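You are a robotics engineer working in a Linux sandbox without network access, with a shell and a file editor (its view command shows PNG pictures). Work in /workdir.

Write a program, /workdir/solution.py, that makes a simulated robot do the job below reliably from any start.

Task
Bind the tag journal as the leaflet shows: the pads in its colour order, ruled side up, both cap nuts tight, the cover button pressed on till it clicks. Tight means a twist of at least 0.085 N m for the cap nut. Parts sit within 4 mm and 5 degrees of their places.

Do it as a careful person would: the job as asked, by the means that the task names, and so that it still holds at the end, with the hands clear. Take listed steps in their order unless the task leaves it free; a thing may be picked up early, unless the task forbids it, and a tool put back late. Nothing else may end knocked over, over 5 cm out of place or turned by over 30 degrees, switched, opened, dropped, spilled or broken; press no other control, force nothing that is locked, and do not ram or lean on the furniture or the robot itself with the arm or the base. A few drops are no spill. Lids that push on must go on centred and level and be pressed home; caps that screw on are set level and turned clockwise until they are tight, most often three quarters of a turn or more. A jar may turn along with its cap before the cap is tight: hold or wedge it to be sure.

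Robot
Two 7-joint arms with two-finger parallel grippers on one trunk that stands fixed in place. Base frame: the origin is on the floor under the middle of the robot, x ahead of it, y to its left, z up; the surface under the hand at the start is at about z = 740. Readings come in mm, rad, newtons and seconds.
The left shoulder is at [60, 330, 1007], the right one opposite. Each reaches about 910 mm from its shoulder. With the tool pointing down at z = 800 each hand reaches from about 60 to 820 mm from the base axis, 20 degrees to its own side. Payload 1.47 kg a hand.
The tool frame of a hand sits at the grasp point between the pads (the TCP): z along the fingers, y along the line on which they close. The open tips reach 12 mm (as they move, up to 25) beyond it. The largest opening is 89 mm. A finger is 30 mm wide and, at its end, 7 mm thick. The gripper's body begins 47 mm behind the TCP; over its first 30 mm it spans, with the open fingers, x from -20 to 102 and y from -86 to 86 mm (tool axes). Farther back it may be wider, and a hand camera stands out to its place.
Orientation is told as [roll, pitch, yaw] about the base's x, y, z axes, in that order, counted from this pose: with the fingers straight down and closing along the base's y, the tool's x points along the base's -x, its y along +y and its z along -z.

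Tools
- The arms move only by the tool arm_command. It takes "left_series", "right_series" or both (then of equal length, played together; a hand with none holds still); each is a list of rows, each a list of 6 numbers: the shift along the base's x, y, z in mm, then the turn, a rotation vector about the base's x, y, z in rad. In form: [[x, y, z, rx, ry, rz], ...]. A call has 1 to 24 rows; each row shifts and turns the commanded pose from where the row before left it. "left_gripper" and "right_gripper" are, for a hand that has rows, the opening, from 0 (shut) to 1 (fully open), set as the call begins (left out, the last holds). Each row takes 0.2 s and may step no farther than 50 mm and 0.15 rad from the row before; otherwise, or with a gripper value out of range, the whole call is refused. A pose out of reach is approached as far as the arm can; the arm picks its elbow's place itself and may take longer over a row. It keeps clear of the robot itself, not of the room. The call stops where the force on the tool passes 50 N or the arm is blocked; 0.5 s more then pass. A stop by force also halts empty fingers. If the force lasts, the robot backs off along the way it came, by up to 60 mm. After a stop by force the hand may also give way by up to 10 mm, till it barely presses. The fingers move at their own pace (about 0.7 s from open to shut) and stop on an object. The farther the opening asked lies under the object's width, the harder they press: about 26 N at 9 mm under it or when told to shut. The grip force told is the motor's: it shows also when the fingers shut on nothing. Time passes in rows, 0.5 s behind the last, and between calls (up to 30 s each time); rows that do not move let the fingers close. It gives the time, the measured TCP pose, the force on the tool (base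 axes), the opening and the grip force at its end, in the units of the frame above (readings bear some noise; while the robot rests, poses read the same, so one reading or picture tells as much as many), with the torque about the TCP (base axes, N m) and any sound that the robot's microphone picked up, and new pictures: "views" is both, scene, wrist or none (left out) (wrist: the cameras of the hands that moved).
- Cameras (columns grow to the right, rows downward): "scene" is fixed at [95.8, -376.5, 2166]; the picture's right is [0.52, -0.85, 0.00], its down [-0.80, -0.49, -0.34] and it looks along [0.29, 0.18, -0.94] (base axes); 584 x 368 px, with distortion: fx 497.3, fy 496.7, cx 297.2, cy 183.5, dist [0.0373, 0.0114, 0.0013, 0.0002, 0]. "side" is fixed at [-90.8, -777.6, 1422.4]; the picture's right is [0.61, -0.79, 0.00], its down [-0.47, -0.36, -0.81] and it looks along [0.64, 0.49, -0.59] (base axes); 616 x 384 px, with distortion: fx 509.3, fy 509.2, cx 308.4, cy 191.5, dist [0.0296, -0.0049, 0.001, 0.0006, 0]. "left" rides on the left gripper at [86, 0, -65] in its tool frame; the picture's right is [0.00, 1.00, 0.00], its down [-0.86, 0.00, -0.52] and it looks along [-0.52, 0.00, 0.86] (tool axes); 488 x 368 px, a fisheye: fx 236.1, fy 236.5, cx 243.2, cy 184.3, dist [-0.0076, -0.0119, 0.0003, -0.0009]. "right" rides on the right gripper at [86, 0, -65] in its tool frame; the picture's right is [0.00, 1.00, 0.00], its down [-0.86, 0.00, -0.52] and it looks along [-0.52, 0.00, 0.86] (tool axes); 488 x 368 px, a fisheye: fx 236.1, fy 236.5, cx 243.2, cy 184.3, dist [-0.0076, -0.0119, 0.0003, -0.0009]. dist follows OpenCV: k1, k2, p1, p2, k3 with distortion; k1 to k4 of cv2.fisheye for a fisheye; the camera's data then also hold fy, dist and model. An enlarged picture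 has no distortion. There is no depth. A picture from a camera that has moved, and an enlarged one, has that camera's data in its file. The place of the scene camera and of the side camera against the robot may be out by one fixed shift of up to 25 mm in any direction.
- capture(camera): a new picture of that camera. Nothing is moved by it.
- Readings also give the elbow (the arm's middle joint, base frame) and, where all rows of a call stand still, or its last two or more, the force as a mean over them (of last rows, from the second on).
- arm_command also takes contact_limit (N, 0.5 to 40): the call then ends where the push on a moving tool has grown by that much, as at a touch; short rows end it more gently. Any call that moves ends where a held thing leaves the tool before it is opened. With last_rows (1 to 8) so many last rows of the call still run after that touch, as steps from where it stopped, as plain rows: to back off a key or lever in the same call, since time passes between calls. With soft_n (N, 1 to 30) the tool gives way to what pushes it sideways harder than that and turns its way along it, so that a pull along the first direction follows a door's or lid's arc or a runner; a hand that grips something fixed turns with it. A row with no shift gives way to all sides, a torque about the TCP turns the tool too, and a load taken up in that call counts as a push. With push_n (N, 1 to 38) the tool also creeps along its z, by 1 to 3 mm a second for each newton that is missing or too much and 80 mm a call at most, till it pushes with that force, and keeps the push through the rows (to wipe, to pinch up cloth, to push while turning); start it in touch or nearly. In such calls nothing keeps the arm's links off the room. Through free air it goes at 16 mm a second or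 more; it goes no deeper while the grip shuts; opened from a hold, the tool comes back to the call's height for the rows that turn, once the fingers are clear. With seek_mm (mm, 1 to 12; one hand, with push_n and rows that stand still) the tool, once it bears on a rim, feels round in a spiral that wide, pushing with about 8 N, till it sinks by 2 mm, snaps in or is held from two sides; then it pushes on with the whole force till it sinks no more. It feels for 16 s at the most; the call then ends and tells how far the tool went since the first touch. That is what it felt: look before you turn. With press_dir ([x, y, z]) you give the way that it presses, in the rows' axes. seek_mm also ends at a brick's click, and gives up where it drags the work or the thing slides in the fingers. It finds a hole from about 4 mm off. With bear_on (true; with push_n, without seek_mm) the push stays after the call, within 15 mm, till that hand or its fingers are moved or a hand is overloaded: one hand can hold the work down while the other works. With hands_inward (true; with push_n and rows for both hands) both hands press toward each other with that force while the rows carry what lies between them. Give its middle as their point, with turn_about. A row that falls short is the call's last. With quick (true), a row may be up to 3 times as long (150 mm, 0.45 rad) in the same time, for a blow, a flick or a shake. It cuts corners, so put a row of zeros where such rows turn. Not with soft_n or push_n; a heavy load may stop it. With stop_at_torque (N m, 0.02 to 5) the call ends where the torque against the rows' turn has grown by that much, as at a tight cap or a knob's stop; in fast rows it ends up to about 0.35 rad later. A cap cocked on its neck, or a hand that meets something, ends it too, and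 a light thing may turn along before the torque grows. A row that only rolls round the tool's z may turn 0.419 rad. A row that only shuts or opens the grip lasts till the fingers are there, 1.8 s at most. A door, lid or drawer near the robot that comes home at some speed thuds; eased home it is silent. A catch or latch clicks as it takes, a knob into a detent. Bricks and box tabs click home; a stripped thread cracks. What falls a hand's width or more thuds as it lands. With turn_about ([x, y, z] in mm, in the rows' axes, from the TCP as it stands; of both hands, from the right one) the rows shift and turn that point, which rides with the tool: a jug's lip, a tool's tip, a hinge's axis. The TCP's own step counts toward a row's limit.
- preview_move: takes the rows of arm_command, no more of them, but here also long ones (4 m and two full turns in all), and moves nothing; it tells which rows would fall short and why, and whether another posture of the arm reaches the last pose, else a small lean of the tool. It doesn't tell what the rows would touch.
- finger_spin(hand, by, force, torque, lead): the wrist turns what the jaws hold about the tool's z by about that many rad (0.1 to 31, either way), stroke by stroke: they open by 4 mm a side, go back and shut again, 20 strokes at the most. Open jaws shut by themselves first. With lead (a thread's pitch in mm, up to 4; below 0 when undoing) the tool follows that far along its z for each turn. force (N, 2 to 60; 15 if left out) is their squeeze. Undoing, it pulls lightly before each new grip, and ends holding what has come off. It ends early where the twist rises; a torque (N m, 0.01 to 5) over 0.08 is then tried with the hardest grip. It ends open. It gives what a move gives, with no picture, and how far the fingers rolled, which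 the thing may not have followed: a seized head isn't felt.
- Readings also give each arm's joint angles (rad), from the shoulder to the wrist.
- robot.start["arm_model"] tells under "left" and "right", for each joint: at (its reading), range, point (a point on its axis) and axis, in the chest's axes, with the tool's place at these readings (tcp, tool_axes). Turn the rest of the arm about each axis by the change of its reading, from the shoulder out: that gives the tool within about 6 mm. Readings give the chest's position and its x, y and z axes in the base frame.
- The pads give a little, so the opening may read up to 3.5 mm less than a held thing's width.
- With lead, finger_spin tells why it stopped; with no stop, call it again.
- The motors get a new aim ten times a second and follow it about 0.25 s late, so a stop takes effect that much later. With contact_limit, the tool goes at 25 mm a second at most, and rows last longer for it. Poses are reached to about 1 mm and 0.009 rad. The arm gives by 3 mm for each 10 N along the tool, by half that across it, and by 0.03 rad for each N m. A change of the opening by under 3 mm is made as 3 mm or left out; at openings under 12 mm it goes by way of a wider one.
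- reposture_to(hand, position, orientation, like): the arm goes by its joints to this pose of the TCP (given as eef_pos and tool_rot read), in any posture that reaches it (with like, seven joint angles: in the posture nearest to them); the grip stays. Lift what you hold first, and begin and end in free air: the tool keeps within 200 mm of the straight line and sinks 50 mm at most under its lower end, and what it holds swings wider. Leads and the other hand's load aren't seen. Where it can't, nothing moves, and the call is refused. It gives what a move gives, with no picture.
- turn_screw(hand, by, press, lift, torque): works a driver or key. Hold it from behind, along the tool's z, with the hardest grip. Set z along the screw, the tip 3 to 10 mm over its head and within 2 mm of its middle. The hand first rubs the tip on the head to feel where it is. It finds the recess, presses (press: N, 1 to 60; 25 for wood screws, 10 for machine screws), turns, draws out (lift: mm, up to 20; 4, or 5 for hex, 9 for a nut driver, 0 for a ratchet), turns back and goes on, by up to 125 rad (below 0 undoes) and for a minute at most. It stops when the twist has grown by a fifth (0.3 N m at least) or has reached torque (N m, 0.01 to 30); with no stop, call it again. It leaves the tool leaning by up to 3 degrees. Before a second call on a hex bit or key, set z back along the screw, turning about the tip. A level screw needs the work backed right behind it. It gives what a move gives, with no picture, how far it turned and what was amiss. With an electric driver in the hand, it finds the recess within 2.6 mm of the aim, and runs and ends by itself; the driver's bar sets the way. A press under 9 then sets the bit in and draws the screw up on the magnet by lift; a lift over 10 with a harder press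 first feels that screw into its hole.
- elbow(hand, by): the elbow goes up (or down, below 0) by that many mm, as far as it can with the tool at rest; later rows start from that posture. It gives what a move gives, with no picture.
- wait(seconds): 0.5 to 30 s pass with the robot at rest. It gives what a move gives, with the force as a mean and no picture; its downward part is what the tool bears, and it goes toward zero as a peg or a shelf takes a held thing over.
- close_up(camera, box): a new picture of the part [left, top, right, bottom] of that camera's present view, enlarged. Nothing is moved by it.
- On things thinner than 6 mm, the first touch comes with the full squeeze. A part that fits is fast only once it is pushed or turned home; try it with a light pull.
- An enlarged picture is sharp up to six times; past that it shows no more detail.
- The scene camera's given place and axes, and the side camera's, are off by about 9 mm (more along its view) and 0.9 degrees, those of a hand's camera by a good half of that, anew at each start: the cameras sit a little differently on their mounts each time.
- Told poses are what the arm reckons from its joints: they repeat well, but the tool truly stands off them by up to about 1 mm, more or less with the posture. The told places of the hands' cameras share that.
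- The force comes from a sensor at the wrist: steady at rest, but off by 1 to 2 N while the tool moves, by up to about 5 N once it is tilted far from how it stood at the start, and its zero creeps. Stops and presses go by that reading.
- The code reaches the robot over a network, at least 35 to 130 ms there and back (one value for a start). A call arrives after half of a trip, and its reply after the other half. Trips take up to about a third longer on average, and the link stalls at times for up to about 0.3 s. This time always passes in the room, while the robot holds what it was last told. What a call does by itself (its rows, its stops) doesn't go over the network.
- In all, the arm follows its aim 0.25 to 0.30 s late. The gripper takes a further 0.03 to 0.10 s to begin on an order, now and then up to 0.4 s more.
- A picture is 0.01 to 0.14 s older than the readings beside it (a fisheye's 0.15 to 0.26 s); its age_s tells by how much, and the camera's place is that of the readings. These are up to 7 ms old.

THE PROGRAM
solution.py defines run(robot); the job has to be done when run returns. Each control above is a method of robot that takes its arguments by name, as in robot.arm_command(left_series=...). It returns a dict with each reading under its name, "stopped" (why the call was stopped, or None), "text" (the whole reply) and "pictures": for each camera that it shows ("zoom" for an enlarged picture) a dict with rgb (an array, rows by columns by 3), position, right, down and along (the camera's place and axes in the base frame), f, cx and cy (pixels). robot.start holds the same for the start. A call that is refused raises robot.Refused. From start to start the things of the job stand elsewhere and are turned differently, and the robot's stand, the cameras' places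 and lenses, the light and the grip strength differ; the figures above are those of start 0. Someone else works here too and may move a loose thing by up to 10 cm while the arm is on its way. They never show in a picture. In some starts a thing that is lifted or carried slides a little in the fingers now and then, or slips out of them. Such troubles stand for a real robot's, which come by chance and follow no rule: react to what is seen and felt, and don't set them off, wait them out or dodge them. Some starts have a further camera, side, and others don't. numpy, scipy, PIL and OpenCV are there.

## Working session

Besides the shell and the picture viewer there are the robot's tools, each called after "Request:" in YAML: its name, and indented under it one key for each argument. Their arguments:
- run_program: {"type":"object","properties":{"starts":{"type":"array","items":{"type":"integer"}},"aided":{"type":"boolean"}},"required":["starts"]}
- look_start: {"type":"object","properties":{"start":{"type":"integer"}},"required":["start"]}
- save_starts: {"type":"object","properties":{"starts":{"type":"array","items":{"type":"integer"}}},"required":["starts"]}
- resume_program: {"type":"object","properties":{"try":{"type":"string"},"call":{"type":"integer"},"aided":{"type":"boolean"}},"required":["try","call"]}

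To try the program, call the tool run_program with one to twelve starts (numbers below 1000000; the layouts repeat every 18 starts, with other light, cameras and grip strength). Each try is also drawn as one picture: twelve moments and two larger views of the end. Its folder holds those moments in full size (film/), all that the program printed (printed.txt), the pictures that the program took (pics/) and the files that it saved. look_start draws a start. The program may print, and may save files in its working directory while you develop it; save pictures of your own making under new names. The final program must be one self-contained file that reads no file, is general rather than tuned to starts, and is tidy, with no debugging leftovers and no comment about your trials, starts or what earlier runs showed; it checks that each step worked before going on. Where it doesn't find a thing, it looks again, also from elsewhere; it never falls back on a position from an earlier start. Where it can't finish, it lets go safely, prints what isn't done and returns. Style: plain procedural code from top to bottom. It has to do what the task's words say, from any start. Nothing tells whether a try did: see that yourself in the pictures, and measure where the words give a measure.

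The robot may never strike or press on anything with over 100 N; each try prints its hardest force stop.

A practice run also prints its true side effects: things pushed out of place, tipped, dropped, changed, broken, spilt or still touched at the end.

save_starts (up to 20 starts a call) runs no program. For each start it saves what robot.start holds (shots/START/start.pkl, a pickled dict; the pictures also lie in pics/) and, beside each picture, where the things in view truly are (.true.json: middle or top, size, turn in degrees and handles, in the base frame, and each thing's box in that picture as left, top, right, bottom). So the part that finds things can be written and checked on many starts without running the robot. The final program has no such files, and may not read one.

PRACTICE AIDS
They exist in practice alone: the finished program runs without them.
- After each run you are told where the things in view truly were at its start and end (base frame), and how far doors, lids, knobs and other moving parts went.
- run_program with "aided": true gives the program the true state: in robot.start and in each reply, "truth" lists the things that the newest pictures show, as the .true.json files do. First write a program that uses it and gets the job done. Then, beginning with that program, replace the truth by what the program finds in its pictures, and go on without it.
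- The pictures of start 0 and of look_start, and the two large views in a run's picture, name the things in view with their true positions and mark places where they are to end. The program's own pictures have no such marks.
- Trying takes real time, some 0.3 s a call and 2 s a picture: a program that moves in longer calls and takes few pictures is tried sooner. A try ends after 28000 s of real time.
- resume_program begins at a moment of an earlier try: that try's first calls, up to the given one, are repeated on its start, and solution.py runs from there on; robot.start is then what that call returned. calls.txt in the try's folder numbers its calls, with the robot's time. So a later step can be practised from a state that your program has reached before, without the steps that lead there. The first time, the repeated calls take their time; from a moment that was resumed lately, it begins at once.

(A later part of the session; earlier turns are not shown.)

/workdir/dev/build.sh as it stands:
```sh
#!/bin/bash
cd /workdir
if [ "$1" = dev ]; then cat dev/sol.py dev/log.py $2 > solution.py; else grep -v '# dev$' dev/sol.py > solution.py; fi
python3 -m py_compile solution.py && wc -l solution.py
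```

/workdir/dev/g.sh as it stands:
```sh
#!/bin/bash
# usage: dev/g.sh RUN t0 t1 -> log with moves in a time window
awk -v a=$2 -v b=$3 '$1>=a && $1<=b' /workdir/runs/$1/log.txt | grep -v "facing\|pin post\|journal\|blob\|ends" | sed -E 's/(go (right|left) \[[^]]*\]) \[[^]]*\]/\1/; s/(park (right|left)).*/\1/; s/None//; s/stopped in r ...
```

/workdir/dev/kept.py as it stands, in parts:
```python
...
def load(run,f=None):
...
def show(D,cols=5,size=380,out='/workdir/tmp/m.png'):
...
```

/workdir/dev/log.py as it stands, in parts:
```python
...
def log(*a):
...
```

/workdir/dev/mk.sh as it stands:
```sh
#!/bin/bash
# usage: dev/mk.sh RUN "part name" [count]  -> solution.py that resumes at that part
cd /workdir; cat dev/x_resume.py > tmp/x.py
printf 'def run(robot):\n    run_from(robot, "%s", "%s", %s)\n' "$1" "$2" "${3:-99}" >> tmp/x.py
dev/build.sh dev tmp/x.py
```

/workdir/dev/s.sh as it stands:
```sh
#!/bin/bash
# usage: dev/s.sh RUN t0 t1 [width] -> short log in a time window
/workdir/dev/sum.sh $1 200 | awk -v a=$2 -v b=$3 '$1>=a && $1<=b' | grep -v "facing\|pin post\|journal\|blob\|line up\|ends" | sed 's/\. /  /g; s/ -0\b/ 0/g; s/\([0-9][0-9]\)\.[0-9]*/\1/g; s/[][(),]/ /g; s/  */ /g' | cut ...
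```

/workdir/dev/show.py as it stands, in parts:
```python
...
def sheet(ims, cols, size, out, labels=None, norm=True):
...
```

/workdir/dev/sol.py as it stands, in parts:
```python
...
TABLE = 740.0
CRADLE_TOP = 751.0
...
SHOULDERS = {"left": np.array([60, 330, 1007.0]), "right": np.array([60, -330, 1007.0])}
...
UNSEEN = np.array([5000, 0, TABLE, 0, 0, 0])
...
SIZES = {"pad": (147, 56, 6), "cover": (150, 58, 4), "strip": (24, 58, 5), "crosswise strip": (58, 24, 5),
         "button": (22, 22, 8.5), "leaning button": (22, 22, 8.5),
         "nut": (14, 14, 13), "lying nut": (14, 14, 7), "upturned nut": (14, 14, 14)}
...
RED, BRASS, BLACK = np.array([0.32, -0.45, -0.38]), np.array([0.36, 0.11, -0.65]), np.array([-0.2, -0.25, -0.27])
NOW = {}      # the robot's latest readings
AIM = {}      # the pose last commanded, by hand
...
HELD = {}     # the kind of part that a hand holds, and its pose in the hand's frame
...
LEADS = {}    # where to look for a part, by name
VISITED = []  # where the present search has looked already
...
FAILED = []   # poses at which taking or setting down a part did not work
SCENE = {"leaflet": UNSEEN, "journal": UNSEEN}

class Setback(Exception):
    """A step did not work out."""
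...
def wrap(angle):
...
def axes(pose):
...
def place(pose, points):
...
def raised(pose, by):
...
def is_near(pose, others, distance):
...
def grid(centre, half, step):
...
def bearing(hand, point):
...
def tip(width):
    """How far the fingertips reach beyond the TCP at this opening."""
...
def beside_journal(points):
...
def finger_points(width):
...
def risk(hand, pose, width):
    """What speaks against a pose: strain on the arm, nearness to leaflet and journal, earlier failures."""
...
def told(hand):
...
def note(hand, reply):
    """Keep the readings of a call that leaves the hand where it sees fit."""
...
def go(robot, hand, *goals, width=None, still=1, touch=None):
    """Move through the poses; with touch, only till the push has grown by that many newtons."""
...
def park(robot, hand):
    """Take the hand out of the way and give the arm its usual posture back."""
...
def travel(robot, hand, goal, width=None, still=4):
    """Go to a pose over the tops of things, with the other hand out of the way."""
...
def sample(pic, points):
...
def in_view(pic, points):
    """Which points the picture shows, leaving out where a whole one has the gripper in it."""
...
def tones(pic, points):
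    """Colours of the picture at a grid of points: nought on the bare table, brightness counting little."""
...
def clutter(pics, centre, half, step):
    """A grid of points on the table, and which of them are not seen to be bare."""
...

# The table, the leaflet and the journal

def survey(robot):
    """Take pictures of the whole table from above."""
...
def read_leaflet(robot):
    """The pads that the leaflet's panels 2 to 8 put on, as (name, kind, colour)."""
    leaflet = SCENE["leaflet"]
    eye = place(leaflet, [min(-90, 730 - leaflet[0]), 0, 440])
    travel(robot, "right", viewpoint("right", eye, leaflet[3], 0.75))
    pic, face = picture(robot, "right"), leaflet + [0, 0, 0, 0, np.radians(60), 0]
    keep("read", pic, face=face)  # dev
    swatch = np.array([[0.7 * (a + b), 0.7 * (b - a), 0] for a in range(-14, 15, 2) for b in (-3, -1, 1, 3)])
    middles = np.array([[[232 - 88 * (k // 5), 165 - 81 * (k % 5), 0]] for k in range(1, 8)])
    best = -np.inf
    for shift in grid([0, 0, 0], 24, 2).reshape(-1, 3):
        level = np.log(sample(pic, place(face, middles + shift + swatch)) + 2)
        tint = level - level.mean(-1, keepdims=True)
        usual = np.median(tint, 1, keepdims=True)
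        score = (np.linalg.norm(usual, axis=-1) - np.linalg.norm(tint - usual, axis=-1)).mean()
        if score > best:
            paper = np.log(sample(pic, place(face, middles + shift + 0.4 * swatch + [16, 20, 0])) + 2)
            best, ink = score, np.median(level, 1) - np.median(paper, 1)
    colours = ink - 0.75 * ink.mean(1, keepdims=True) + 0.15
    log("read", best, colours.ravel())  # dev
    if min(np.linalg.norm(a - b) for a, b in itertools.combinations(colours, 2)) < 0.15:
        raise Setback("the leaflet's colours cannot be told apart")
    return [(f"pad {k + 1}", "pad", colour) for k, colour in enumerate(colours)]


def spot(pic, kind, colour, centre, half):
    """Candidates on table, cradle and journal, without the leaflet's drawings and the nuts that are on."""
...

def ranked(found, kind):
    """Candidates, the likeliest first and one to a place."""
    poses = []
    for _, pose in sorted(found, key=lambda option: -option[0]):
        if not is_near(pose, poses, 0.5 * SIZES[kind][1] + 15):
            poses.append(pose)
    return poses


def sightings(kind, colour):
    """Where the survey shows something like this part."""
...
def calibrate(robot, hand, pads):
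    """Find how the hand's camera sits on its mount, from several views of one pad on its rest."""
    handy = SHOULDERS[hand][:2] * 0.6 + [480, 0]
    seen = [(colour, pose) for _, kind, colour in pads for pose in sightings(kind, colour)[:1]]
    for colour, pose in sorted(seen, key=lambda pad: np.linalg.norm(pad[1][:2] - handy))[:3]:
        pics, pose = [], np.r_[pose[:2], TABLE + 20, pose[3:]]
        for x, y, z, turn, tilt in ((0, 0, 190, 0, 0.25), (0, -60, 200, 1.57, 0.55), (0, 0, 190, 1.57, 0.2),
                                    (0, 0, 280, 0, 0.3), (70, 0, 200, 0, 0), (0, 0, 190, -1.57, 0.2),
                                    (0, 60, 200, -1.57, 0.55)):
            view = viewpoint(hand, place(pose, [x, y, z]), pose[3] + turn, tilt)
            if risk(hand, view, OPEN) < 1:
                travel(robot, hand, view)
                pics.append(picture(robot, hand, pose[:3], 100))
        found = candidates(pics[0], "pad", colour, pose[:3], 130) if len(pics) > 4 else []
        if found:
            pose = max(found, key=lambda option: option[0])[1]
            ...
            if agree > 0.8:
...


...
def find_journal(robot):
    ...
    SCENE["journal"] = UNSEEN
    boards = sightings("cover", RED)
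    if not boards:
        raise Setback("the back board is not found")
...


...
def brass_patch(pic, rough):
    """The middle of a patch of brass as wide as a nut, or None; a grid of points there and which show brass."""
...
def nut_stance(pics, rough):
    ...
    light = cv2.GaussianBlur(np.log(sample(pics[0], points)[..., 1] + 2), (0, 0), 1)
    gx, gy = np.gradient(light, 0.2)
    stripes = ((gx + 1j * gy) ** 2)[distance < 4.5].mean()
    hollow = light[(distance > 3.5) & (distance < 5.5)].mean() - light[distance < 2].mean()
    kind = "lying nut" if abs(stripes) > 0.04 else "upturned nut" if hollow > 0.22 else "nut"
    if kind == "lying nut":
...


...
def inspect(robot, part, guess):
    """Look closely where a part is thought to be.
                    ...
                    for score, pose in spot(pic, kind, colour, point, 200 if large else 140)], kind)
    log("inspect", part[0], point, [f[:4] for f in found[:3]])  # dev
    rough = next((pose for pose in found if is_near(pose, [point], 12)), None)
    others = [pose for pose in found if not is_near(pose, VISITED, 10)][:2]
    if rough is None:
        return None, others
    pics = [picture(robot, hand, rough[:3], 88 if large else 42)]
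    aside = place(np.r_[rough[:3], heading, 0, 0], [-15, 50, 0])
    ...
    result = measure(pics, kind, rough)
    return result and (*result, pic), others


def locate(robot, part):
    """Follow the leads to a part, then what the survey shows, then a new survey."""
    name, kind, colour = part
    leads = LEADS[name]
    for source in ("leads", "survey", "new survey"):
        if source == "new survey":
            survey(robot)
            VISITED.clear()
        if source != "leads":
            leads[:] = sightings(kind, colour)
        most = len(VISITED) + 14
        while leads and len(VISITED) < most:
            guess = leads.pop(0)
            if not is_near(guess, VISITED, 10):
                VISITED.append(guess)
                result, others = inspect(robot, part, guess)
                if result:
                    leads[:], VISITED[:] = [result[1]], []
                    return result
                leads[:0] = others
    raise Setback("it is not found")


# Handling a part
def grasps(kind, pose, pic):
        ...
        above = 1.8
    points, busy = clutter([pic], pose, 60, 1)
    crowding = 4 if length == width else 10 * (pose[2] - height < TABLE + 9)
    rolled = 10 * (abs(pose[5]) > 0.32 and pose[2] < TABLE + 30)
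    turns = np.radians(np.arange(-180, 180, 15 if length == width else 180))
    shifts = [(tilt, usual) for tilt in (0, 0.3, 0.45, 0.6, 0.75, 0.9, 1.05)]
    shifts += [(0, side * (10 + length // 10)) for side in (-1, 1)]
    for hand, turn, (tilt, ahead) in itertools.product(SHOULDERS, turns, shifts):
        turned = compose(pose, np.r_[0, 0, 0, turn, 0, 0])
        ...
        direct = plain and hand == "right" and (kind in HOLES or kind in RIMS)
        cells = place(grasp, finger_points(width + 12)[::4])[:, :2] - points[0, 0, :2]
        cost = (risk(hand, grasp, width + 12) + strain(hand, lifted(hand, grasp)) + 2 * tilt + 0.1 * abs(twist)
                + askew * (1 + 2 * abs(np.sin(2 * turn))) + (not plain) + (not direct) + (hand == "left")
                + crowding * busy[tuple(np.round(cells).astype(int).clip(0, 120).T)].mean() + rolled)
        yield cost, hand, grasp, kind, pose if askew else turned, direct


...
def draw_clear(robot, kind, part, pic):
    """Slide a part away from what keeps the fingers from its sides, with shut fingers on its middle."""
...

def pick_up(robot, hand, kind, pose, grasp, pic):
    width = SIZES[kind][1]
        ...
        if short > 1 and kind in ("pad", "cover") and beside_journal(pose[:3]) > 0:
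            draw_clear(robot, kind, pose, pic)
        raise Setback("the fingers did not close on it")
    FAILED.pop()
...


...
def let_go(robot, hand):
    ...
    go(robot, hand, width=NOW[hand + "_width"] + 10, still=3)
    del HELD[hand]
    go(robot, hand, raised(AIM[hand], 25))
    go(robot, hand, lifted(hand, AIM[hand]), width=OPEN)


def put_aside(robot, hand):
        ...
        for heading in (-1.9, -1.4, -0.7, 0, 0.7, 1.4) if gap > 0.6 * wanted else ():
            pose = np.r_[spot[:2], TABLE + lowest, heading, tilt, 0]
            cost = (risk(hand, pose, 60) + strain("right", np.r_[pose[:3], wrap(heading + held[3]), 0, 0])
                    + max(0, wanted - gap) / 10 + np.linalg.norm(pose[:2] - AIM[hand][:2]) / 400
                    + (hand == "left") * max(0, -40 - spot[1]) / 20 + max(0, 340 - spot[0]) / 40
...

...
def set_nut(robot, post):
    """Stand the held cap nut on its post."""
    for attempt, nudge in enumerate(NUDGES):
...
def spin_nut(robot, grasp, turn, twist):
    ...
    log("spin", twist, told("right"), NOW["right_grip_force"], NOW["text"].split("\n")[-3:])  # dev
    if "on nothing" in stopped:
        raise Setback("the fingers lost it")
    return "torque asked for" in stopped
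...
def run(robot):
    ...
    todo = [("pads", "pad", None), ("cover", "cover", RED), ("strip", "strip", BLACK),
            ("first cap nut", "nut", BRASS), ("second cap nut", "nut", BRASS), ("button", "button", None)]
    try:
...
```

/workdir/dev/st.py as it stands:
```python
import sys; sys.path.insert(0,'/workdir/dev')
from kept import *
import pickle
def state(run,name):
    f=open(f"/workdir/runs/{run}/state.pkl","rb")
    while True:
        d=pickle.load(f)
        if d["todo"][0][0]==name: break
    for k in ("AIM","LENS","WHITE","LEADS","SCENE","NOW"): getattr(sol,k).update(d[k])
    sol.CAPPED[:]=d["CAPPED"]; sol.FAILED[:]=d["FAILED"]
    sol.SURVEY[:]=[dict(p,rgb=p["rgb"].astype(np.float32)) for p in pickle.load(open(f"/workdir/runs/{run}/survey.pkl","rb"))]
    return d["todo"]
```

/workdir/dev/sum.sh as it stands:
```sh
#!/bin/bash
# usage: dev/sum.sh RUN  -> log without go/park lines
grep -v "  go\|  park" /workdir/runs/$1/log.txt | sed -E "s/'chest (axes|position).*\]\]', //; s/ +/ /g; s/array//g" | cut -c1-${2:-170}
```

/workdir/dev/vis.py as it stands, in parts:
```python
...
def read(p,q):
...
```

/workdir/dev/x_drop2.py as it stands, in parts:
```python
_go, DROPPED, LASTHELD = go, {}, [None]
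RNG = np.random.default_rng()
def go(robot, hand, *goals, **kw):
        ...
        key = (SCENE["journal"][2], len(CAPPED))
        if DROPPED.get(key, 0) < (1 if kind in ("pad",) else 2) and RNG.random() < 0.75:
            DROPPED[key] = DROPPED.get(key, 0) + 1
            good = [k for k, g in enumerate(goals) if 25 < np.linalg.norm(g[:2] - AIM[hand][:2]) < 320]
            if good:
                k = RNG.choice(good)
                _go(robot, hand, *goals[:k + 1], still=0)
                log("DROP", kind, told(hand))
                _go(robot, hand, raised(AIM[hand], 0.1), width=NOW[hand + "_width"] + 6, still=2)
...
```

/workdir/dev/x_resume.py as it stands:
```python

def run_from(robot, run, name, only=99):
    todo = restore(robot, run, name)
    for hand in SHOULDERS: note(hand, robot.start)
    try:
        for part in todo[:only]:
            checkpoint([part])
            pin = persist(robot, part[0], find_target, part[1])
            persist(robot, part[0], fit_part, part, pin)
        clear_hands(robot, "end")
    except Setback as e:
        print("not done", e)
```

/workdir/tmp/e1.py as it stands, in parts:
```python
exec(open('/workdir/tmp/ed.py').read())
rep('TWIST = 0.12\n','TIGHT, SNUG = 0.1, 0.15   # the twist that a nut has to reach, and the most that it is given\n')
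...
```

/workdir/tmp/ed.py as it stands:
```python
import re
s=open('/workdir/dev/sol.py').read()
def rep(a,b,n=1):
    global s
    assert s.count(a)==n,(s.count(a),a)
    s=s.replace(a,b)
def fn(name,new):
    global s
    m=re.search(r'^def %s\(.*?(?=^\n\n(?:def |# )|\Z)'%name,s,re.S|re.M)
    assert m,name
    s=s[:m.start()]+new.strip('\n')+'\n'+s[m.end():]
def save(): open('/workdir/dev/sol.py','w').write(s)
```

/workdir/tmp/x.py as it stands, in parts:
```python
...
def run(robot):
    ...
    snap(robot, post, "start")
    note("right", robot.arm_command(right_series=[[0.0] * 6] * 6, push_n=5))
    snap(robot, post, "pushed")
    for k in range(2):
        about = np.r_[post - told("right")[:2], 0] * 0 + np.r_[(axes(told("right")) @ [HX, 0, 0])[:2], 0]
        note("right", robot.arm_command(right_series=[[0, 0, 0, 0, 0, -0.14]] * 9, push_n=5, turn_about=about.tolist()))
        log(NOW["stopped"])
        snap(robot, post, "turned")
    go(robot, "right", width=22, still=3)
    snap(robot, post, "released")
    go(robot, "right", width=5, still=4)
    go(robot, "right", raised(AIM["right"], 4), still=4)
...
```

View /workdir/tmp/m.png

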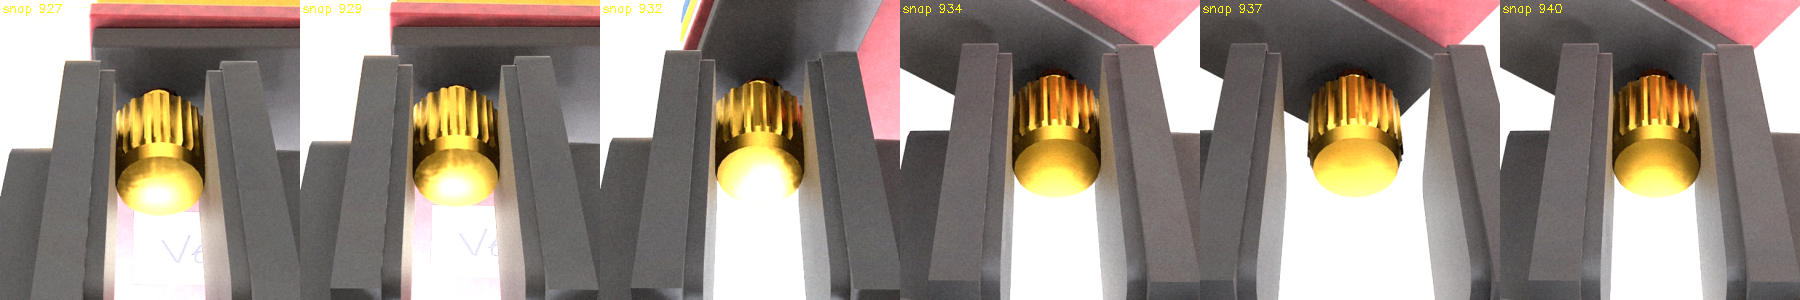

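```bash
cd /workdir && t=$(grep "PART second" runs/036_start2/log.txt | cut -d' ' -f1); dev/s.sh 036_start2 $t 1310 100 | sed 's/second cap nut//' | head -32; t=$(grep "PART button" runs/036_start5/log.txt | cut -d' ' -f1); dev/s.sh 036_start5 $t 2460 | grep -v "inspect\|pin stud\|push" | head -30;  python3 - <<'E'
exec(open('/workdir/dev/st.py').read())
D=load('036_start2',lambda d:1060<d['t']<1400 and d['tag'] in('wide','stance') and np.linalg.norm((d['point'] if 'point' in d else d['rough'])[:2]-[687,-581])<100)[:5]
E=load('036_start5',lambda d:d['t']>2170 and d['tag'] in('fit',) and len(d['line'])==60 and abs(d['line'][0,0]-10.85)<.1)
ts=set(); F=[]
for e in E:
    if int(e['t']) not in ts: ts.add(int(e['t'])); F.append(e)
show(D+F[:7],6,300)
E
```

```text
1041 seated nut 1.08 0.5 -1.35 0 0 0 0.97
1041 PART 
1052 inspect  760 -253 748 670 -264 759 0 690 -334 759 0 632 -259 815 0 
1057 inspect  670 -264 815 670 -262 815 0 590 -262 815 0 566 -262 759 0 
1062 inspect  590 -262 759 641 -260 815 0 568 -261 815 0 545 -260 748 0 
1064 inspect  641 -260 759 586 -261 815 0 662 -260 815 0 550 -262 759 0 
1066 inspect  550 -262 759 554 -261 815 0 532 -285 759 0 
1071 inspect  532 -285 759 534 -284 748 0 534 -309 759 0 
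1076 inspect  534 -309 759 533 -310 759 0 533 -285 759 0 
1081 inspect  568 -261 759 560 -260 815 0 
1086 inspect  690 -334 759 557 -334 748 0 603 -334 815 0 697 -286 759 0 
1089 inspect  557 -334 759 545 -334 748 0 
1092 inspect  545 -334 759 532 -310 748 0 552 -334 815 0 533 -283 748 0 
1096 inspect  603 -334 759 549 -334 759 0 654 -335 815 0 683 -336 759 0 
1099 inspect  654 -335 759 590 -334 815 0 679 -335 815 0 565 -334 759 0 
1101 inspect  590 -334 759 544 -334 748 0 641 -335 815 0 
1140 inspect  807 -625 748 807 -625 748 0 
1143 stance nut 0.0 0.08 807 -625 755 0 0 0 
1143 measure nut 807 -625 753 0 0 0 1. 
1143 grasp nut 2.91 right 806 -624 773 0.26 0.45 0 False
1151 pick nut right 806 -624 773 0.26 0.45 0 0.57 13
1153 DROP nut 717 -581 811 0.06 0.45 0 
1154 SETBACK  forced drop
1162 inspect  717 -581 748 687 -579 748 0 
1164 inspect  687 -579 748 687 -579 748 0 
1167 stance nut 0.03 0.02 688 -579 753 0 0 0 
1167 measure nut 688 -579 757 0 0 0 0.38 0.4 0.49 0.34 
1171 inspect  807 -625 748 687 -580 748 0 
1177 inspect  696 -296 759 696 -322 815 0 
1179 inspect  696 -322 759 564 -334 759 0 605 -330 815 0 696 -282 748 0 
1182 inspect  564 -334 759 547 -334 815 0 
1184 inspect  547 -334 759 531 -310 748 0 552 -334 815 0 532 -284 748 0 
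2160 seated nut -0.03 0.72 0.27 0 0 0 0.98
2160 PART button
2169 measure button 763 -272 748 0 0 0 0.93 
2169 grasp button 2.01 right 751 -272 767 0 0 0 False
2178 pick button right 751 -272 767 0 0 0 0.04 21
2182 DROP button 459 -239 805 0 0 0 
2183 SETBACK button forced drop
2194 measure button 467 -205 742 0 0 0 1. 
2194 grasp button 0.0 right 467 -205 767 0.26 0 0 True
2201 pick button right 467 -205 767 0.26 0 0 0.56 21
2204 DROP button 580 -250 849 0 0 0 
2205 SETBACK button forced drop
2214 measure button 582 -255 816 0 0 0 0.55 0.55 0.57 0.53 
2214 grasp leaning button 5.82 right 582 -255 835 0.52 0 0 False
2221 SETBACK button stopped in row 4 right hand : the held thing left the tool
2222 SETBACK button stopped in row 4 right hand : the held thing left the tool
2230 measure button 594 -248 816 0 0 0 1. 
2230 grasp button 5.17 right 594 -248 835 0.26 0 0 True
2237 pick button right 594 -248 835 0.26 0 0 0.36 21
2245 lower 8.78 True
2258 pull -1.0 0.6 0.4 
2258 SETBACK button it does not click
2263 aside right 460 -200 765 0 0 0 1.83
2276 measure button 455 -200 742 0 0 0 1. 
2276 grasp button 0.01 right 455 -200 767 0.26 0 0 True
2284 pick button right 455 -200 767 0.26 0 0 0.24 22
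2294 lower 1.4 True
2316 pull -0.9 0.3 0.8 
2316 SETBACK button it does not click
2321 aside right 460 -200 765 0 0 0 1.51
```

View /workdir/tmp/m.png

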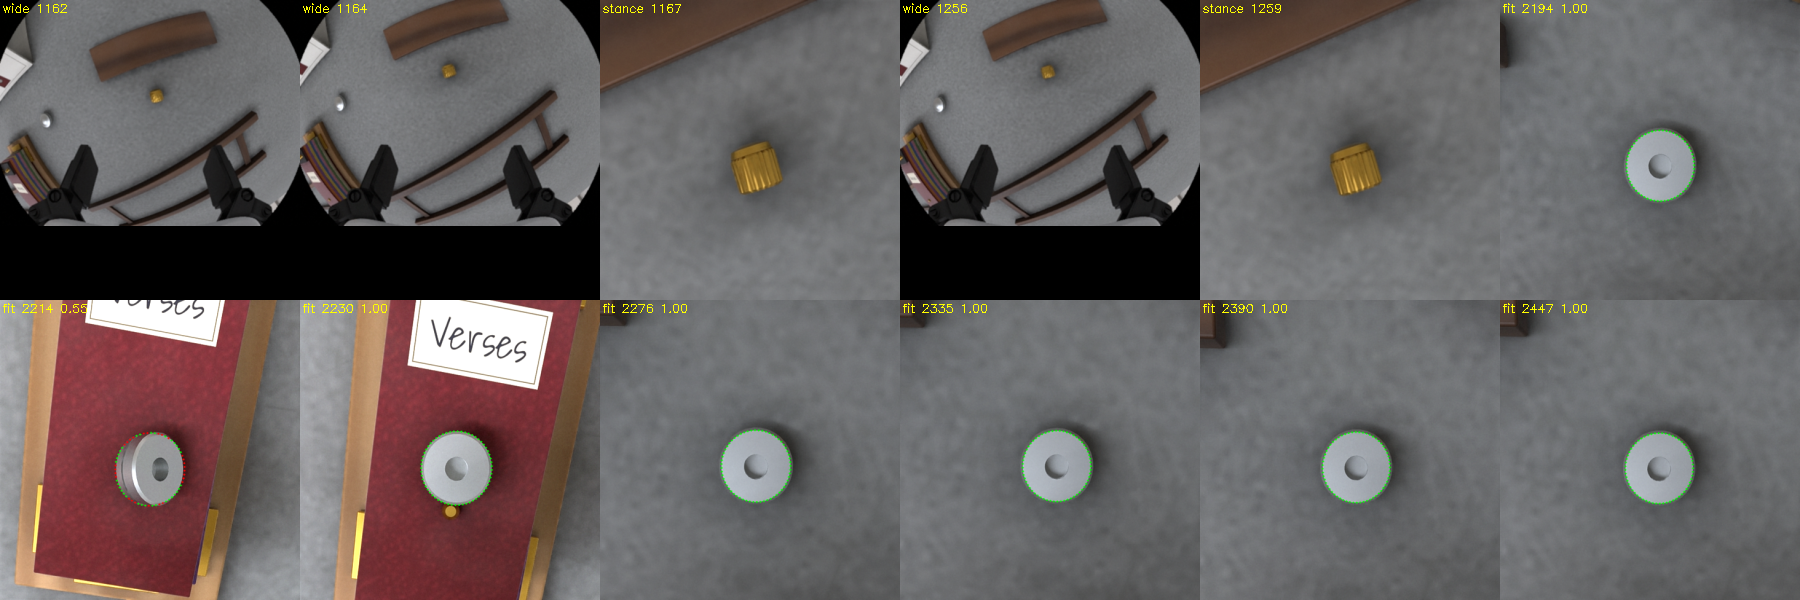

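```bash
cd /workdir && cat > tmp/a.py <<'E'
exec(open('/workdir/dev/st.py').read())
import glob
rows=[]
for f in sorted(glob.glob('/workdir/runs/0[23]*/kept.pkl')):
    for d in load(f,lambda d:d['tag']=='stance'):
        if 'rough' not in d: continue
        middle,points,brass=brass_patch(d['pic'],d['rough'])
        if middle is None: continue
        distance=np.linalg.norm(points-middle,axis=-1)
        light=cv2.GaussianBlur(np.log(sample(d['pic'],points)[...,1]+2),(0,0),1)
        fine=light-cv2.GaussianBlur(light,(0,0),5)
        out=[]
        for im in (light,fine):
            gx,gy=np.gradient(im,0.2); g=((gx+1j*gy)**2)[distance<4.5]
            out+=[abs(g.mean()),abs(g.mean())/abs(g).mean()]
        rows.append((out,d))
rows.sort(key=lambda r:r[0][2])
np.set_printoptions(precision=3)
A=np.array([r[0] for r in rows]); print(len(A))
sel=[r for r in rows if 0.0025<r[0][2]<0.04]
for r in sel[::max(1,len(sel)//24)]: print(np.array(r[0]),end=' ')
ims=[sample(d['pic'],grid(d['rough'],16,0.2)).clip(0,255).astype(np.uint8) for o,d in sel[::max(1,len(sel)//24)]]
sheet(ims,12,150,'/workdir/tmp/m.png',[f"{o[2]:.3f} {o[3]:.2f}" for o,d in sel[::max(1,len(sel)//24)]],norm=False)
E
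python3 tmp/a.py
```

```text
Traceback (most recent call last):
  File "/workdir/tmp/a.py", line 7, in <module>
    middle,points,brass=brass_patch(d['pic'],d['rough'])
                        ~~~~~~~~~~~^^^^^^^^^^^^^^^^^^^^^
  File "/workdir/dev/sol.py", line 645, in brass_patch
    points = grid(rough, 18, 0.2)
  File "/workdir/dev/sol.py", line 101, in grid
    return np.stack(np.broadcast_arrays(centre[0] + ticks[:, None], centre[1] + ticks[None, :], centre[2]), -1)
                                        ~~~~~~^^^
TypeError: 'NoneType' object is not subscriptable
```

View /workdir/tmp/m.png

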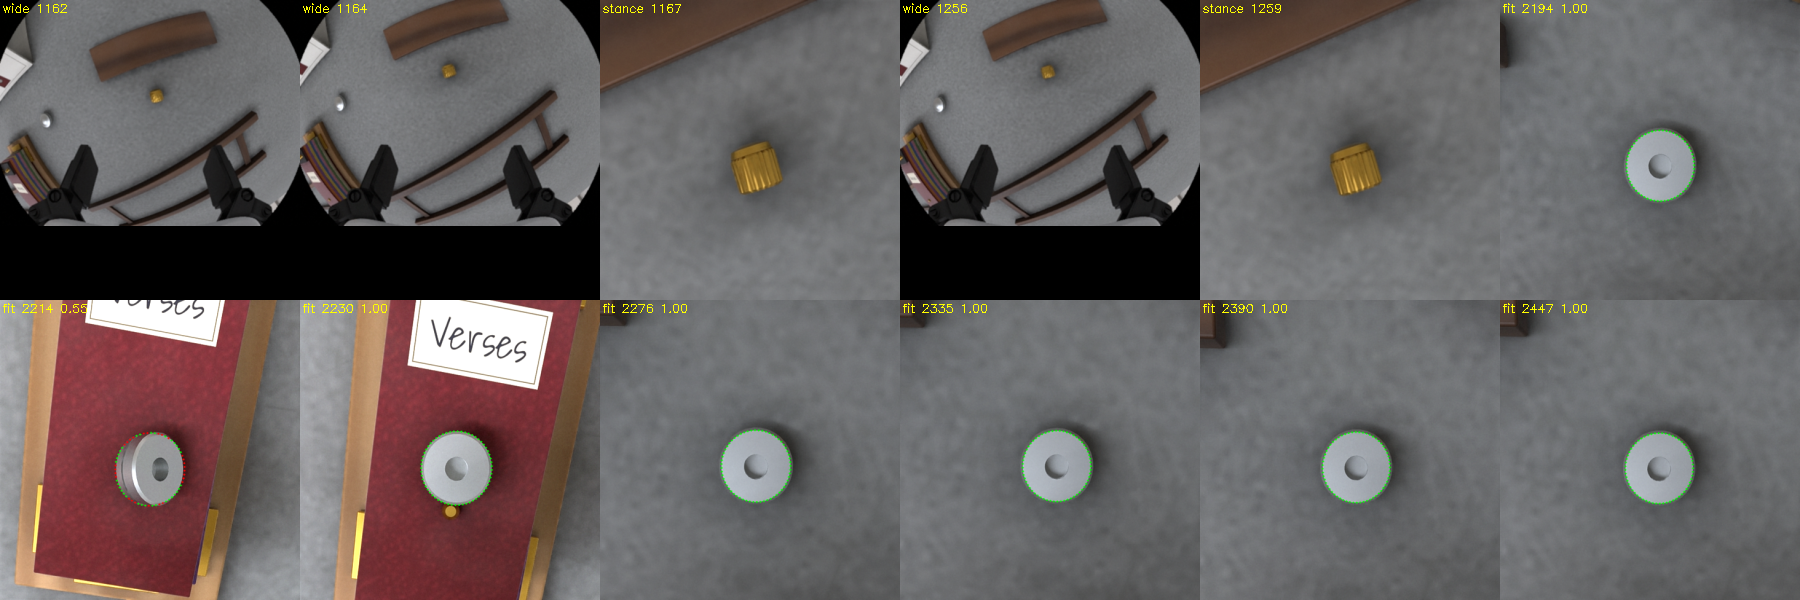

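```bash
cd /workdir && sed -i "s/if 'rough' not in d: continue/if d.get('rough') is None: continue/" tmp/a.py && python3 tmp/a.py
```

```text
177
[0.001 0.274 0.003 0.485] [0.005 0.079 0.003 0.08 ] [0.001 0.199 0.003 0.487] [0.001 0.255 0.004 0.55 ] [0.003 0.062 0.004 0.12 ] [0.008 0.115 0.005 0.12 ] [0.005 0.082 0.005 0.13 ] [0.007 0.103 0.005 0.128] [0.007 0.116 0.006 0.18 ] [0.007 0.109 0.006 0.134] [0.007 0.11  0.006 0.153] [0.009 0.144 0.007 0.162] [0.001 0.009 0.007 0.104] [0.011 0.056 0.007 0.066] [0.032 0.612 0.031 0.654] [0.033 0.607 0.032 0.653] [0.033 0.593 0.032 0.64 ] [0.033 0.605 0.033 0.646] [0.033 0.654 0.033 0.701] [0.034 0.665 0.033 0.703] [0.033 0.596 0.033 0.645] [0.033 0.649 0.033 0.697] [0.034 0.671 0.033 0.715] [0.035 0.683 0.034 0.731] [0.036 0.627 0.035 0.677] [0.038 0.786 0.035 0.806] [0.036 0.734 0.035 0.772] [0.043 0.791 0.039 0.817] 
```

View /workdir/tmp/m.png

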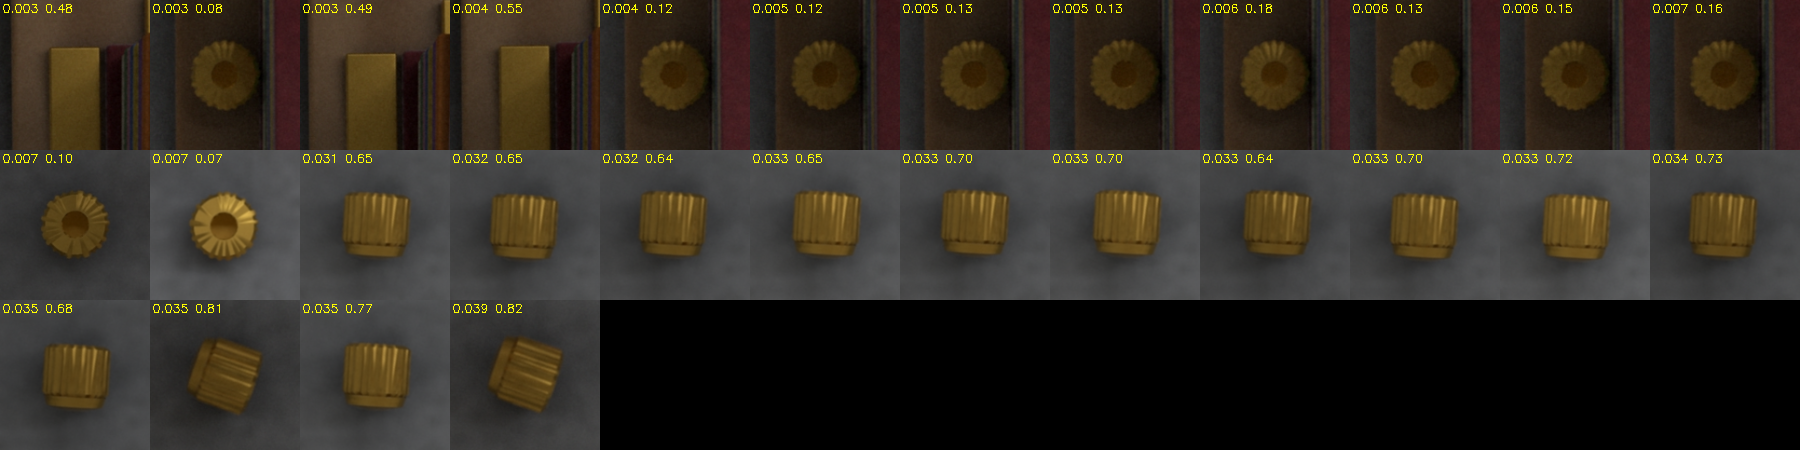

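```bash
cd /workdir && cat > tmp/e.py <<'E'
exec(open('/workdir/tmp/ed.py').read())
# knurls
rep('''    gx, gy = np.gradient(light, 0.2)
''','''    gx, gy = np.gradient(light - cv2.GaussianBlur(light, (0, 0), 5), 0.2)
''')
rep("if abs(stripes) > 0.04 else","if abs(stripes) > 0.013 else")
# search
fn('ranked','''
def ranked(found, kind):
    """Candidates, the likeliest first and one to a place."""
    kept = []
    for score, pose in sorted(found, key=lambda option: -option[0]):
        if not is_near(pose, [other for _, other in kept], 0.5 * SIZES[kind][1] + 15):
            kept.append((score, pose))
    return kept
''')
rep("for pose in sightings(kind, colour)[:1]]","for _, pose in sightings(kind, colour)[:1]]")
rep('''    boards = sightings("cover", RED)
''','''    boards = [pose for _, pose in sightings("cover", RED)]
''')
rep('''    log("inspect", part[0], point, [f[:4] for f in found[:3]])  # dev
    rough = next((pose for pose in found if is_near(pose, [point], 12)), None)
    others = [pose for pose in found if not is_near(pose, VISITED, 10)][:2]
    if rough is None:
        return None, others
''','''    log("inspect", part[0], point, [np.r_[f[:4], c] for c, f in found[:3]])  # dev
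    rough = next((pose for _, pose in found if is_near(pose, [point], 12)), None)
    if rough is None:
        return None, found
''')
rep("    return result and (*result, pic), others\n","    return result and (*result, pic), found\n")
fn('locate','''
def locate(robot, part):
    """Follow the leads to a part, then what the survey shows, then a new survey; the likeliest place first."""
    name, kind, colour = part
    places = [(2, pose) for pose in LEADS[name]]
    for source, looks in (("leads", 4), ("survey", 7), ("new survey", 16)):
        if source == "new survey":
            survey(robot)
            places, VISITED[:] = [], []
        if source != "leads":
            places += sightings(kind, colour)
        for _ in range(looks):
            places = [(score, pose) for score, pose in places if not is_near(pose, VISITED, 10)]
            if not places:
                break
            VISITED.append(max(places, key=lambda option: option[0])[1])
            result, others = inspect(robot, part, VISITED[-1])
            if result:
                LEADS[name], VISITED[:] = [result[1]], []
                return result
            places += others
    raise Setback("it is not found")
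''')
# relief
rep('''# The table, the leaflet and the journal
''','''def relief(pic, centre):
    """A grid of points round a part, each as high as what it shows: a plate on its rest, woodwork or the table."""
    points = grid(centre, 130, 1)
    tone = tones(pic, points)
    plate = np.any([np.linalg.norm(tone - colour, axis=-1) < 0.2 for colour in [RED, *SCENE["colours"]]], 0)
    bare = (np.linalg.norm(tone, axis=-1) < 0.2) & in_view(pic, points)
    points[..., 2] = np.where(plate, TABLE + 21, np.where(bare, 0, CRADLE_TOP))
    return points


def blocked(ground, pose, width):
    """The share of the fingertips that would come down on something."""
    tips = place(pose, finger_points(width)[::4])
    rows, columns = np.round(tips[:, :2] - ground[0, 0, :2]).astype(int).clip(0, len(ground) - 1).T
    return (ground[rows, columns, 2] > tips[:, 2]).mean()


# The table, the leaflet and the journal
''')
rep('''SCENE = {"leaflet": UNSEEN, "journal": UNSEEN}''','''SCENE = {"leaflet": UNSEEN, "journal": UNSEEN, "colours": []}''')
rep('''    return [(f"pad {k + 1}", "pad", colour) for k, colour in enumerate(colours)]''',
'''    SCENE["colours"] = colours
    return [(f"pad {k + 1}", "pad", colour) for k, colour in enumerate(colours)]''')
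rep('''    points, busy = clutter([pic], pose, 60, 1)
    crowding = 4 if length == width else 10 * (pose[2] - height < TABLE + 9)
''','''    ground, crowding = relief(pic, pose), 4 if length == width else 10
''')
rep('''    shifts += [(0, side * (10 + length // 10)) for side in (-1, 1)]
''','''    shifts += [(0, side * ahead) for side in (-1, 1) for ahead in ((24, 60, 71) if length > 100 else (12,))]
''')
rep('''        cells = place(grasp, finger_points(width + 12)[::4])[:, :2] - points[0, 0, :2]
''','')
rep('''                + crowding * busy[tuple(np.round(cells).astype(int).clip(0, 120).T)].mean() + rolled)''',
'''                + crowding * blocked(ground, grasp, width + 12) + abs(ahead) / 200 + rolled)''')
rep('''def pick_up(robot, hand''','''def push_along(robot, kind, part, pic):
    """Push a plate lengthwise on its rest, so that one end comes to stand out from its neighbour."""
    length, width, height = SIZES[kind]
    ground, options = relief(pic, part), []
    for hand, side, turn in itertools.product(SHOULDERS, (-1, 1), (0, np.pi)):
        twist = wrap(part[3] + turn - bearing(hand, part))
        end = np.r_[place(part, [-side * length / 2, 0, -height]), bearing(hand, part) + twist, 0, 0]
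        along = side * np.r_[np.cos(part[3]), np.sin(part[3]), 0, 0, 0, 0]
        pose, grasp = raised(end - 21 * along, tip(24)), raised(end + (length + 12) * along, tip(width))
        cost = (risk(hand, pose, 24) + risk(hand, grasp, width + 12) + 0.1 * abs(twist) + (hand == "left")
                + 10 * blocked(ground, pose, 24) + 20 * blocked(ground, grasp, width + 12))
        options.append((cost, hand, pose, along))
    cost, hand, pose, along = min(options, key=lambda option: option[0])
    if cost == np.inf:
        raise Setback("it is out of reach")
    travel(robot, hand, raised(pose, 40), 24, still=1)
    go(robot, hand, pose, touch=4)
    log("push along", pose, along[:2], cost, told(hand)[2] - pose[2])  # dev
    go(robot, hand, raised(AIM[hand] + 31 * along, 0.5), touch=8)
    go(robot, hand, AIM[hand] - 4 * along, raised(AIM[hand] - 4 * along, 30))


def make_room(robot, kind, part, pic):
    """Shift a part that the fingers cannot get round."""
    on_rest = kind in ("pad", "cover") and part[2] > TABLE + 12 and beside_journal(part[:3]) > 60
    (push_along if on_rest else draw_clear)(robot, kind, part, pic)


def pick_up(robot, hand''')
rep('''            draw_clear(robot, kind, pose, pic)
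        raise''','''            make_room(robot, kind, pose, pic)
        raise''')
rep('''            draw_clear(robot, kind, pose, pic)
            continue''','''            make_room(robot, kind, pose, pic)
            continue''')
rep('''            pose = np.r_[spot[:2], TABLE + lowest, heading, tilt, 0]
''','''            pose = np.r_[spot[:2], TABLE + lowest, heading, tilt, 0]
            pose[:2] -= (axes(pose) @ held[:3])[:2]
''')
# nut
rep('''            go(robot, "right", width=22, still=3)
            del HELD["right"]
''','''            note("right", robot.arm_command(right_series=[[0.0] * 6] * 6, push_n=5))
            log("nut pushed", told("right"), NOW["right_wrist_force"])  # dev
            go(robot, "right", width=22, still=3)
            del HELD["right"]
''')
rep('''"""Stand the held cap nut on its post."""''','''"""Stand the held cap nut on its post, and press it down lightly before letting go."""''')
rep('''    if "on nothing" in stopped:
''','''    if "on nothing" in stopped or NOW["right_width"] < 16:
''')
rep('''                del HELD[hand]
            park(robot, hand)
''','''                del HELD[hand]
            if hand not in HELD and NOW[hand + "_grip_force"] > 3:
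                go(robot, hand, width=NOW[hand + "_width"] + 10, still=3)
            park(robot, hand)
''')
save()
E
python3 tmp/e.py; sed -i 's/    return d\["todo"\]/    SCENE["colours"] = [c for _, k, c in pickle.load(open(f"\/workdir\/runs\/{run}\/state.pkl", "rb"))["todo"] if k == "pad"]\n    return d["todo"]/' dev/log.py dev/st.py; awk '($2>=205 && $2<=219)' runs/036_start1/calls.txt; dev/mk.sh 036_start1 "pad 2" 1; cat > tmp/a.py <<'E'
exec(open('/workdir/dev/st.py').read())
ims=[]
for r,n,ts in (('036_start1','pad 2',(220,424)),('036_start3','pad 1',None),('036_start7','pad 1',None)):
    state(r,n)
    D=load(r,lambda d:d['tag']=='wide' and (ts is None or round(d['t']) in ts))
    for d in (D if ts else D[:12:3]):
        g=relief(d['pic'],d['point']+[0,0,4]); p=grid(d['point']+[0,0,4],130,1)
        ims.append(np.vstack([sample(d['pic'],p).clip(0,255)[::-1,::-1],np.dstack([(g[...,2]-735).clip(0)[::-1,::-1]*9]*3)]).astype(np.uint8))
cv2.imwrite('/workdir/tmp/m.png',cv2.resize(np.hstack(ims)[...,::-1],None,fx=.7,fy=.7))
E
python3 tmp/a.py
```

```text
116 207.5 s arm_command
117 209.1 s arm_command
118 210.4 s arm_command
119 212.0 s arm_command
120 214.1 s reposture_to
121 217.7 s arm_command
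122 217.8 s capture
1247 solution.py
```

View /workdir/tmp/m.png

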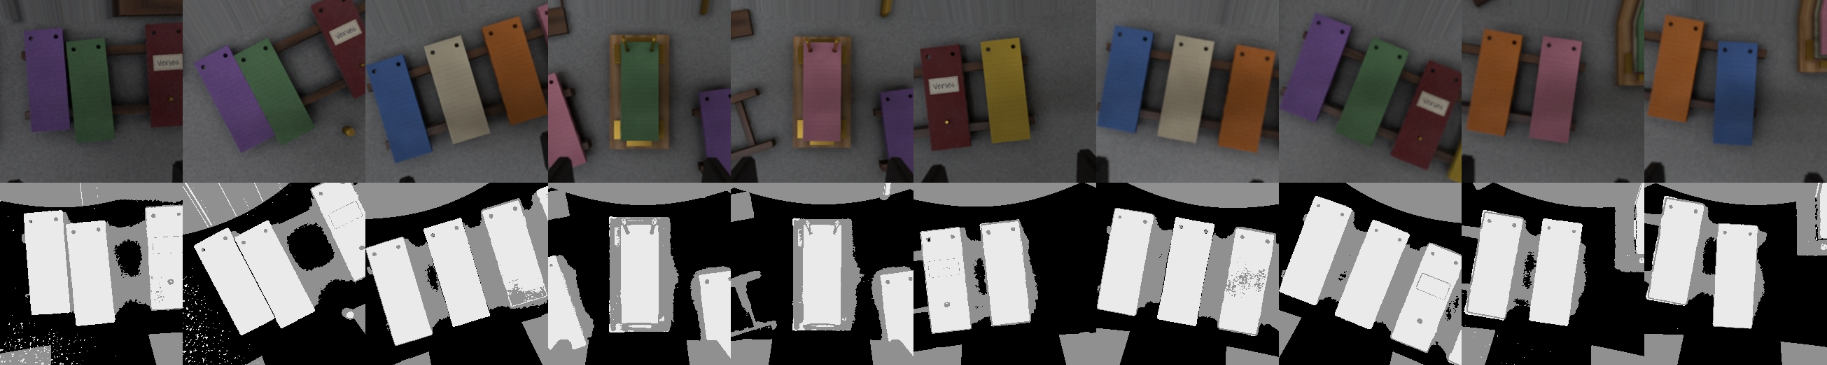

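```bash
cd /workdir && cat > tmp/e.py <<'E'
exec(open('/workdir/tmp/ed.py').read())
rep("np.linalg.norm(tone - colour, axis=-1) < 0.2 for","np.linalg.norm(tone - colour, axis=-1) < 0.22 for")
rep("np.where(plate, TABLE + 21, np.where(bare, 0, CRADLE_TOP))","np.where(bare, 0, np.where(plate, TABLE + 21, CRADLE_TOP))")
save()
E
python3 tmp/e.py; dev/mk.sh 036_start1 "pad 2" 1
```

```text
1247 solution.py
```

Request:
resume_program:
  try: "runs/036_start1"
  call: 120

```text
start 1: the program ran to its end; ended at 279 s after 40 calls; force stops 0; side effects: none; picture: runs/039_start1/film.png
truly, at the start (base frame, mm): paper pad middle [486.0, 195.0, 757.0], turned -74.0 degrees; paper pad middle [577.0, -328.0, 757.0], turned -87.0 degrees; paper pad middle [543.0, 29.0, 757.0], turned -71.0 degrees; paper pad middle [460.0, 279.0, 757.0], turned -74.0 degrees; paper pad middle [585.0, -503.0, 757.0], turned -87.0 degrees; paper pad middle [575.0, -240.0, 757.0], turned -86.0 degrees; paper pad middle [513.0, 111.0, 757.0], turned -74.0 degrees; cover board middle [580.0, -416.0, 758.0], turned -87.0 degrees; binding strip middle [715.0, 280.0, 756.0], turned -86.0 degrees; cap nut middle [677.0, -13.0, 747.0], turned 15.0 degrees; cap nut middle [388.0, -411.0, 747.0], turned 78.0 degrees; cover button middle [682.0, -187.0, 746.0], turned 13.0 degrees; paper rest middle [498.0, 153.0, 747.0], turned -73.0 degrees; back board middle [565.0, -100.0, 783.0], turned -90.0 degrees; fittings board middle [717.0, 245.0, 747.0], turned -86.0 degrees; paper rest middle [575.0, -372.0, 747.0], turned -87.0 degrees
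truly, at the end (base frame, mm): paper pad middle [566.0, -100.0, 759.0], turned -90.0 degrees; paper pad middle [566.0, -99.0, 765.0], turned -90.0 degrees; paper pad middle [543.0, 29.0, 757.0], turned -71.0 degrees; paper pad middle [460.0, 279.0, 757.0], turned -74.0 degrees; paper pad middle [585.0, -503.0, 757.0], turned -87.0 degrees; paper pad middle [575.0, -240.0, 757.0], turned -86.0 degrees; paper pad middle [513.0, 111.0, 757.0], turned -71.0 degrees; cover board middle [580.0, -416.0, 758.0], turned -87.0 degrees; binding strip middle [715.0, 280.0, 756.0], turned -86.0 degrees; cap nut middle [677.0, -13.0, 747.0], turned 15.0 degrees; cap nut middle [388.0, -411.0, 747.0], turned 78.0 degrees; cover button middle [682.0, -187.0, 746.0], turned 13.0 degrees; paper rest middle [575.0, -372.0, 747.0], turned -87.0 degrees; fittings board middle [697.0, -400.0, 743.0], turned -90.0 degrees
```

```bash
cd /workdir && dev/s.sh 039_start1 0 9999 | head -30
```

```text
214 PART pad 2
225 inspect pad 2 576 -330 756 560 -302 756 0.1 0.88 
226 inspect pad 2 560 -302 756 560 -302 756 0.1 0.96 
226 measure pad 559 -302 758 0.1 0 0 0.97 
226 grasp pad 2.36 right 488 -310 774 0.1 0 0 False
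233 pick pad right 488 -310 774 0.1 0 0 0.14 56
239 aside right 305 -126 761 0.7 0 0 0.3
251 inspect pad 2 360 -80 756 360 -80 756 0.73 0.87 
251 measure pad 359 -80 744 0.72 0.01 0.01 0.96 
251 grasp pad 0.02 right 361 -78 761 0.72 0.01 0.01 True
258 pick pad right 361 -78 761 0.72 0.01 0.01 0.51 56
264 in hand pad -3.4 0.73 -18 0.01 0.01 0 1.47 -1.01 0.51 0.01 0.01 0 0.95 
268 lower -1.24 True
275 inspect pad 2 566 -99 770 566 -99 770 0 0.86 
275 measure pad 566 -99 766 0.01 0.01 0.01 0.99 
275 seated pad -0.39 0.22 -1.61 0.01 0.01 0.01 
```

```bash
cd /workdir; python3 - <<'E'
s=open('/workdir/dev/x_drop2.py').read()
s=s.replace('''            good = [k for k, g in enumerate(goals) if 25 < np.linalg.norm(g[:2] - AIM[hand][:2]) < 320]
''','''            far = 135 if kind in ("pad", "cover") else 250
            good = [k for k, g in enumerate(goals) if 15 < np.linalg.norm(g[:2] - AIM[hand][:2]) < far]
''').replace("RNG.random() < 0.75","RNG.random() < 0.85").replace('''                _go(robot, hand, *goals[:k + 1], still=0)
''','''                f = RNG.random()
                _go(robot, hand, *goals[:k], goals[k] * f + goals[max(k - 1, 0)] * (1 - f), still=0)
''')
open('/workdir/dev/x_drop3.py','w').write(s)
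E
dev/build.sh dev dev/x_drop3.py
```

```text
1254 solution.py
```

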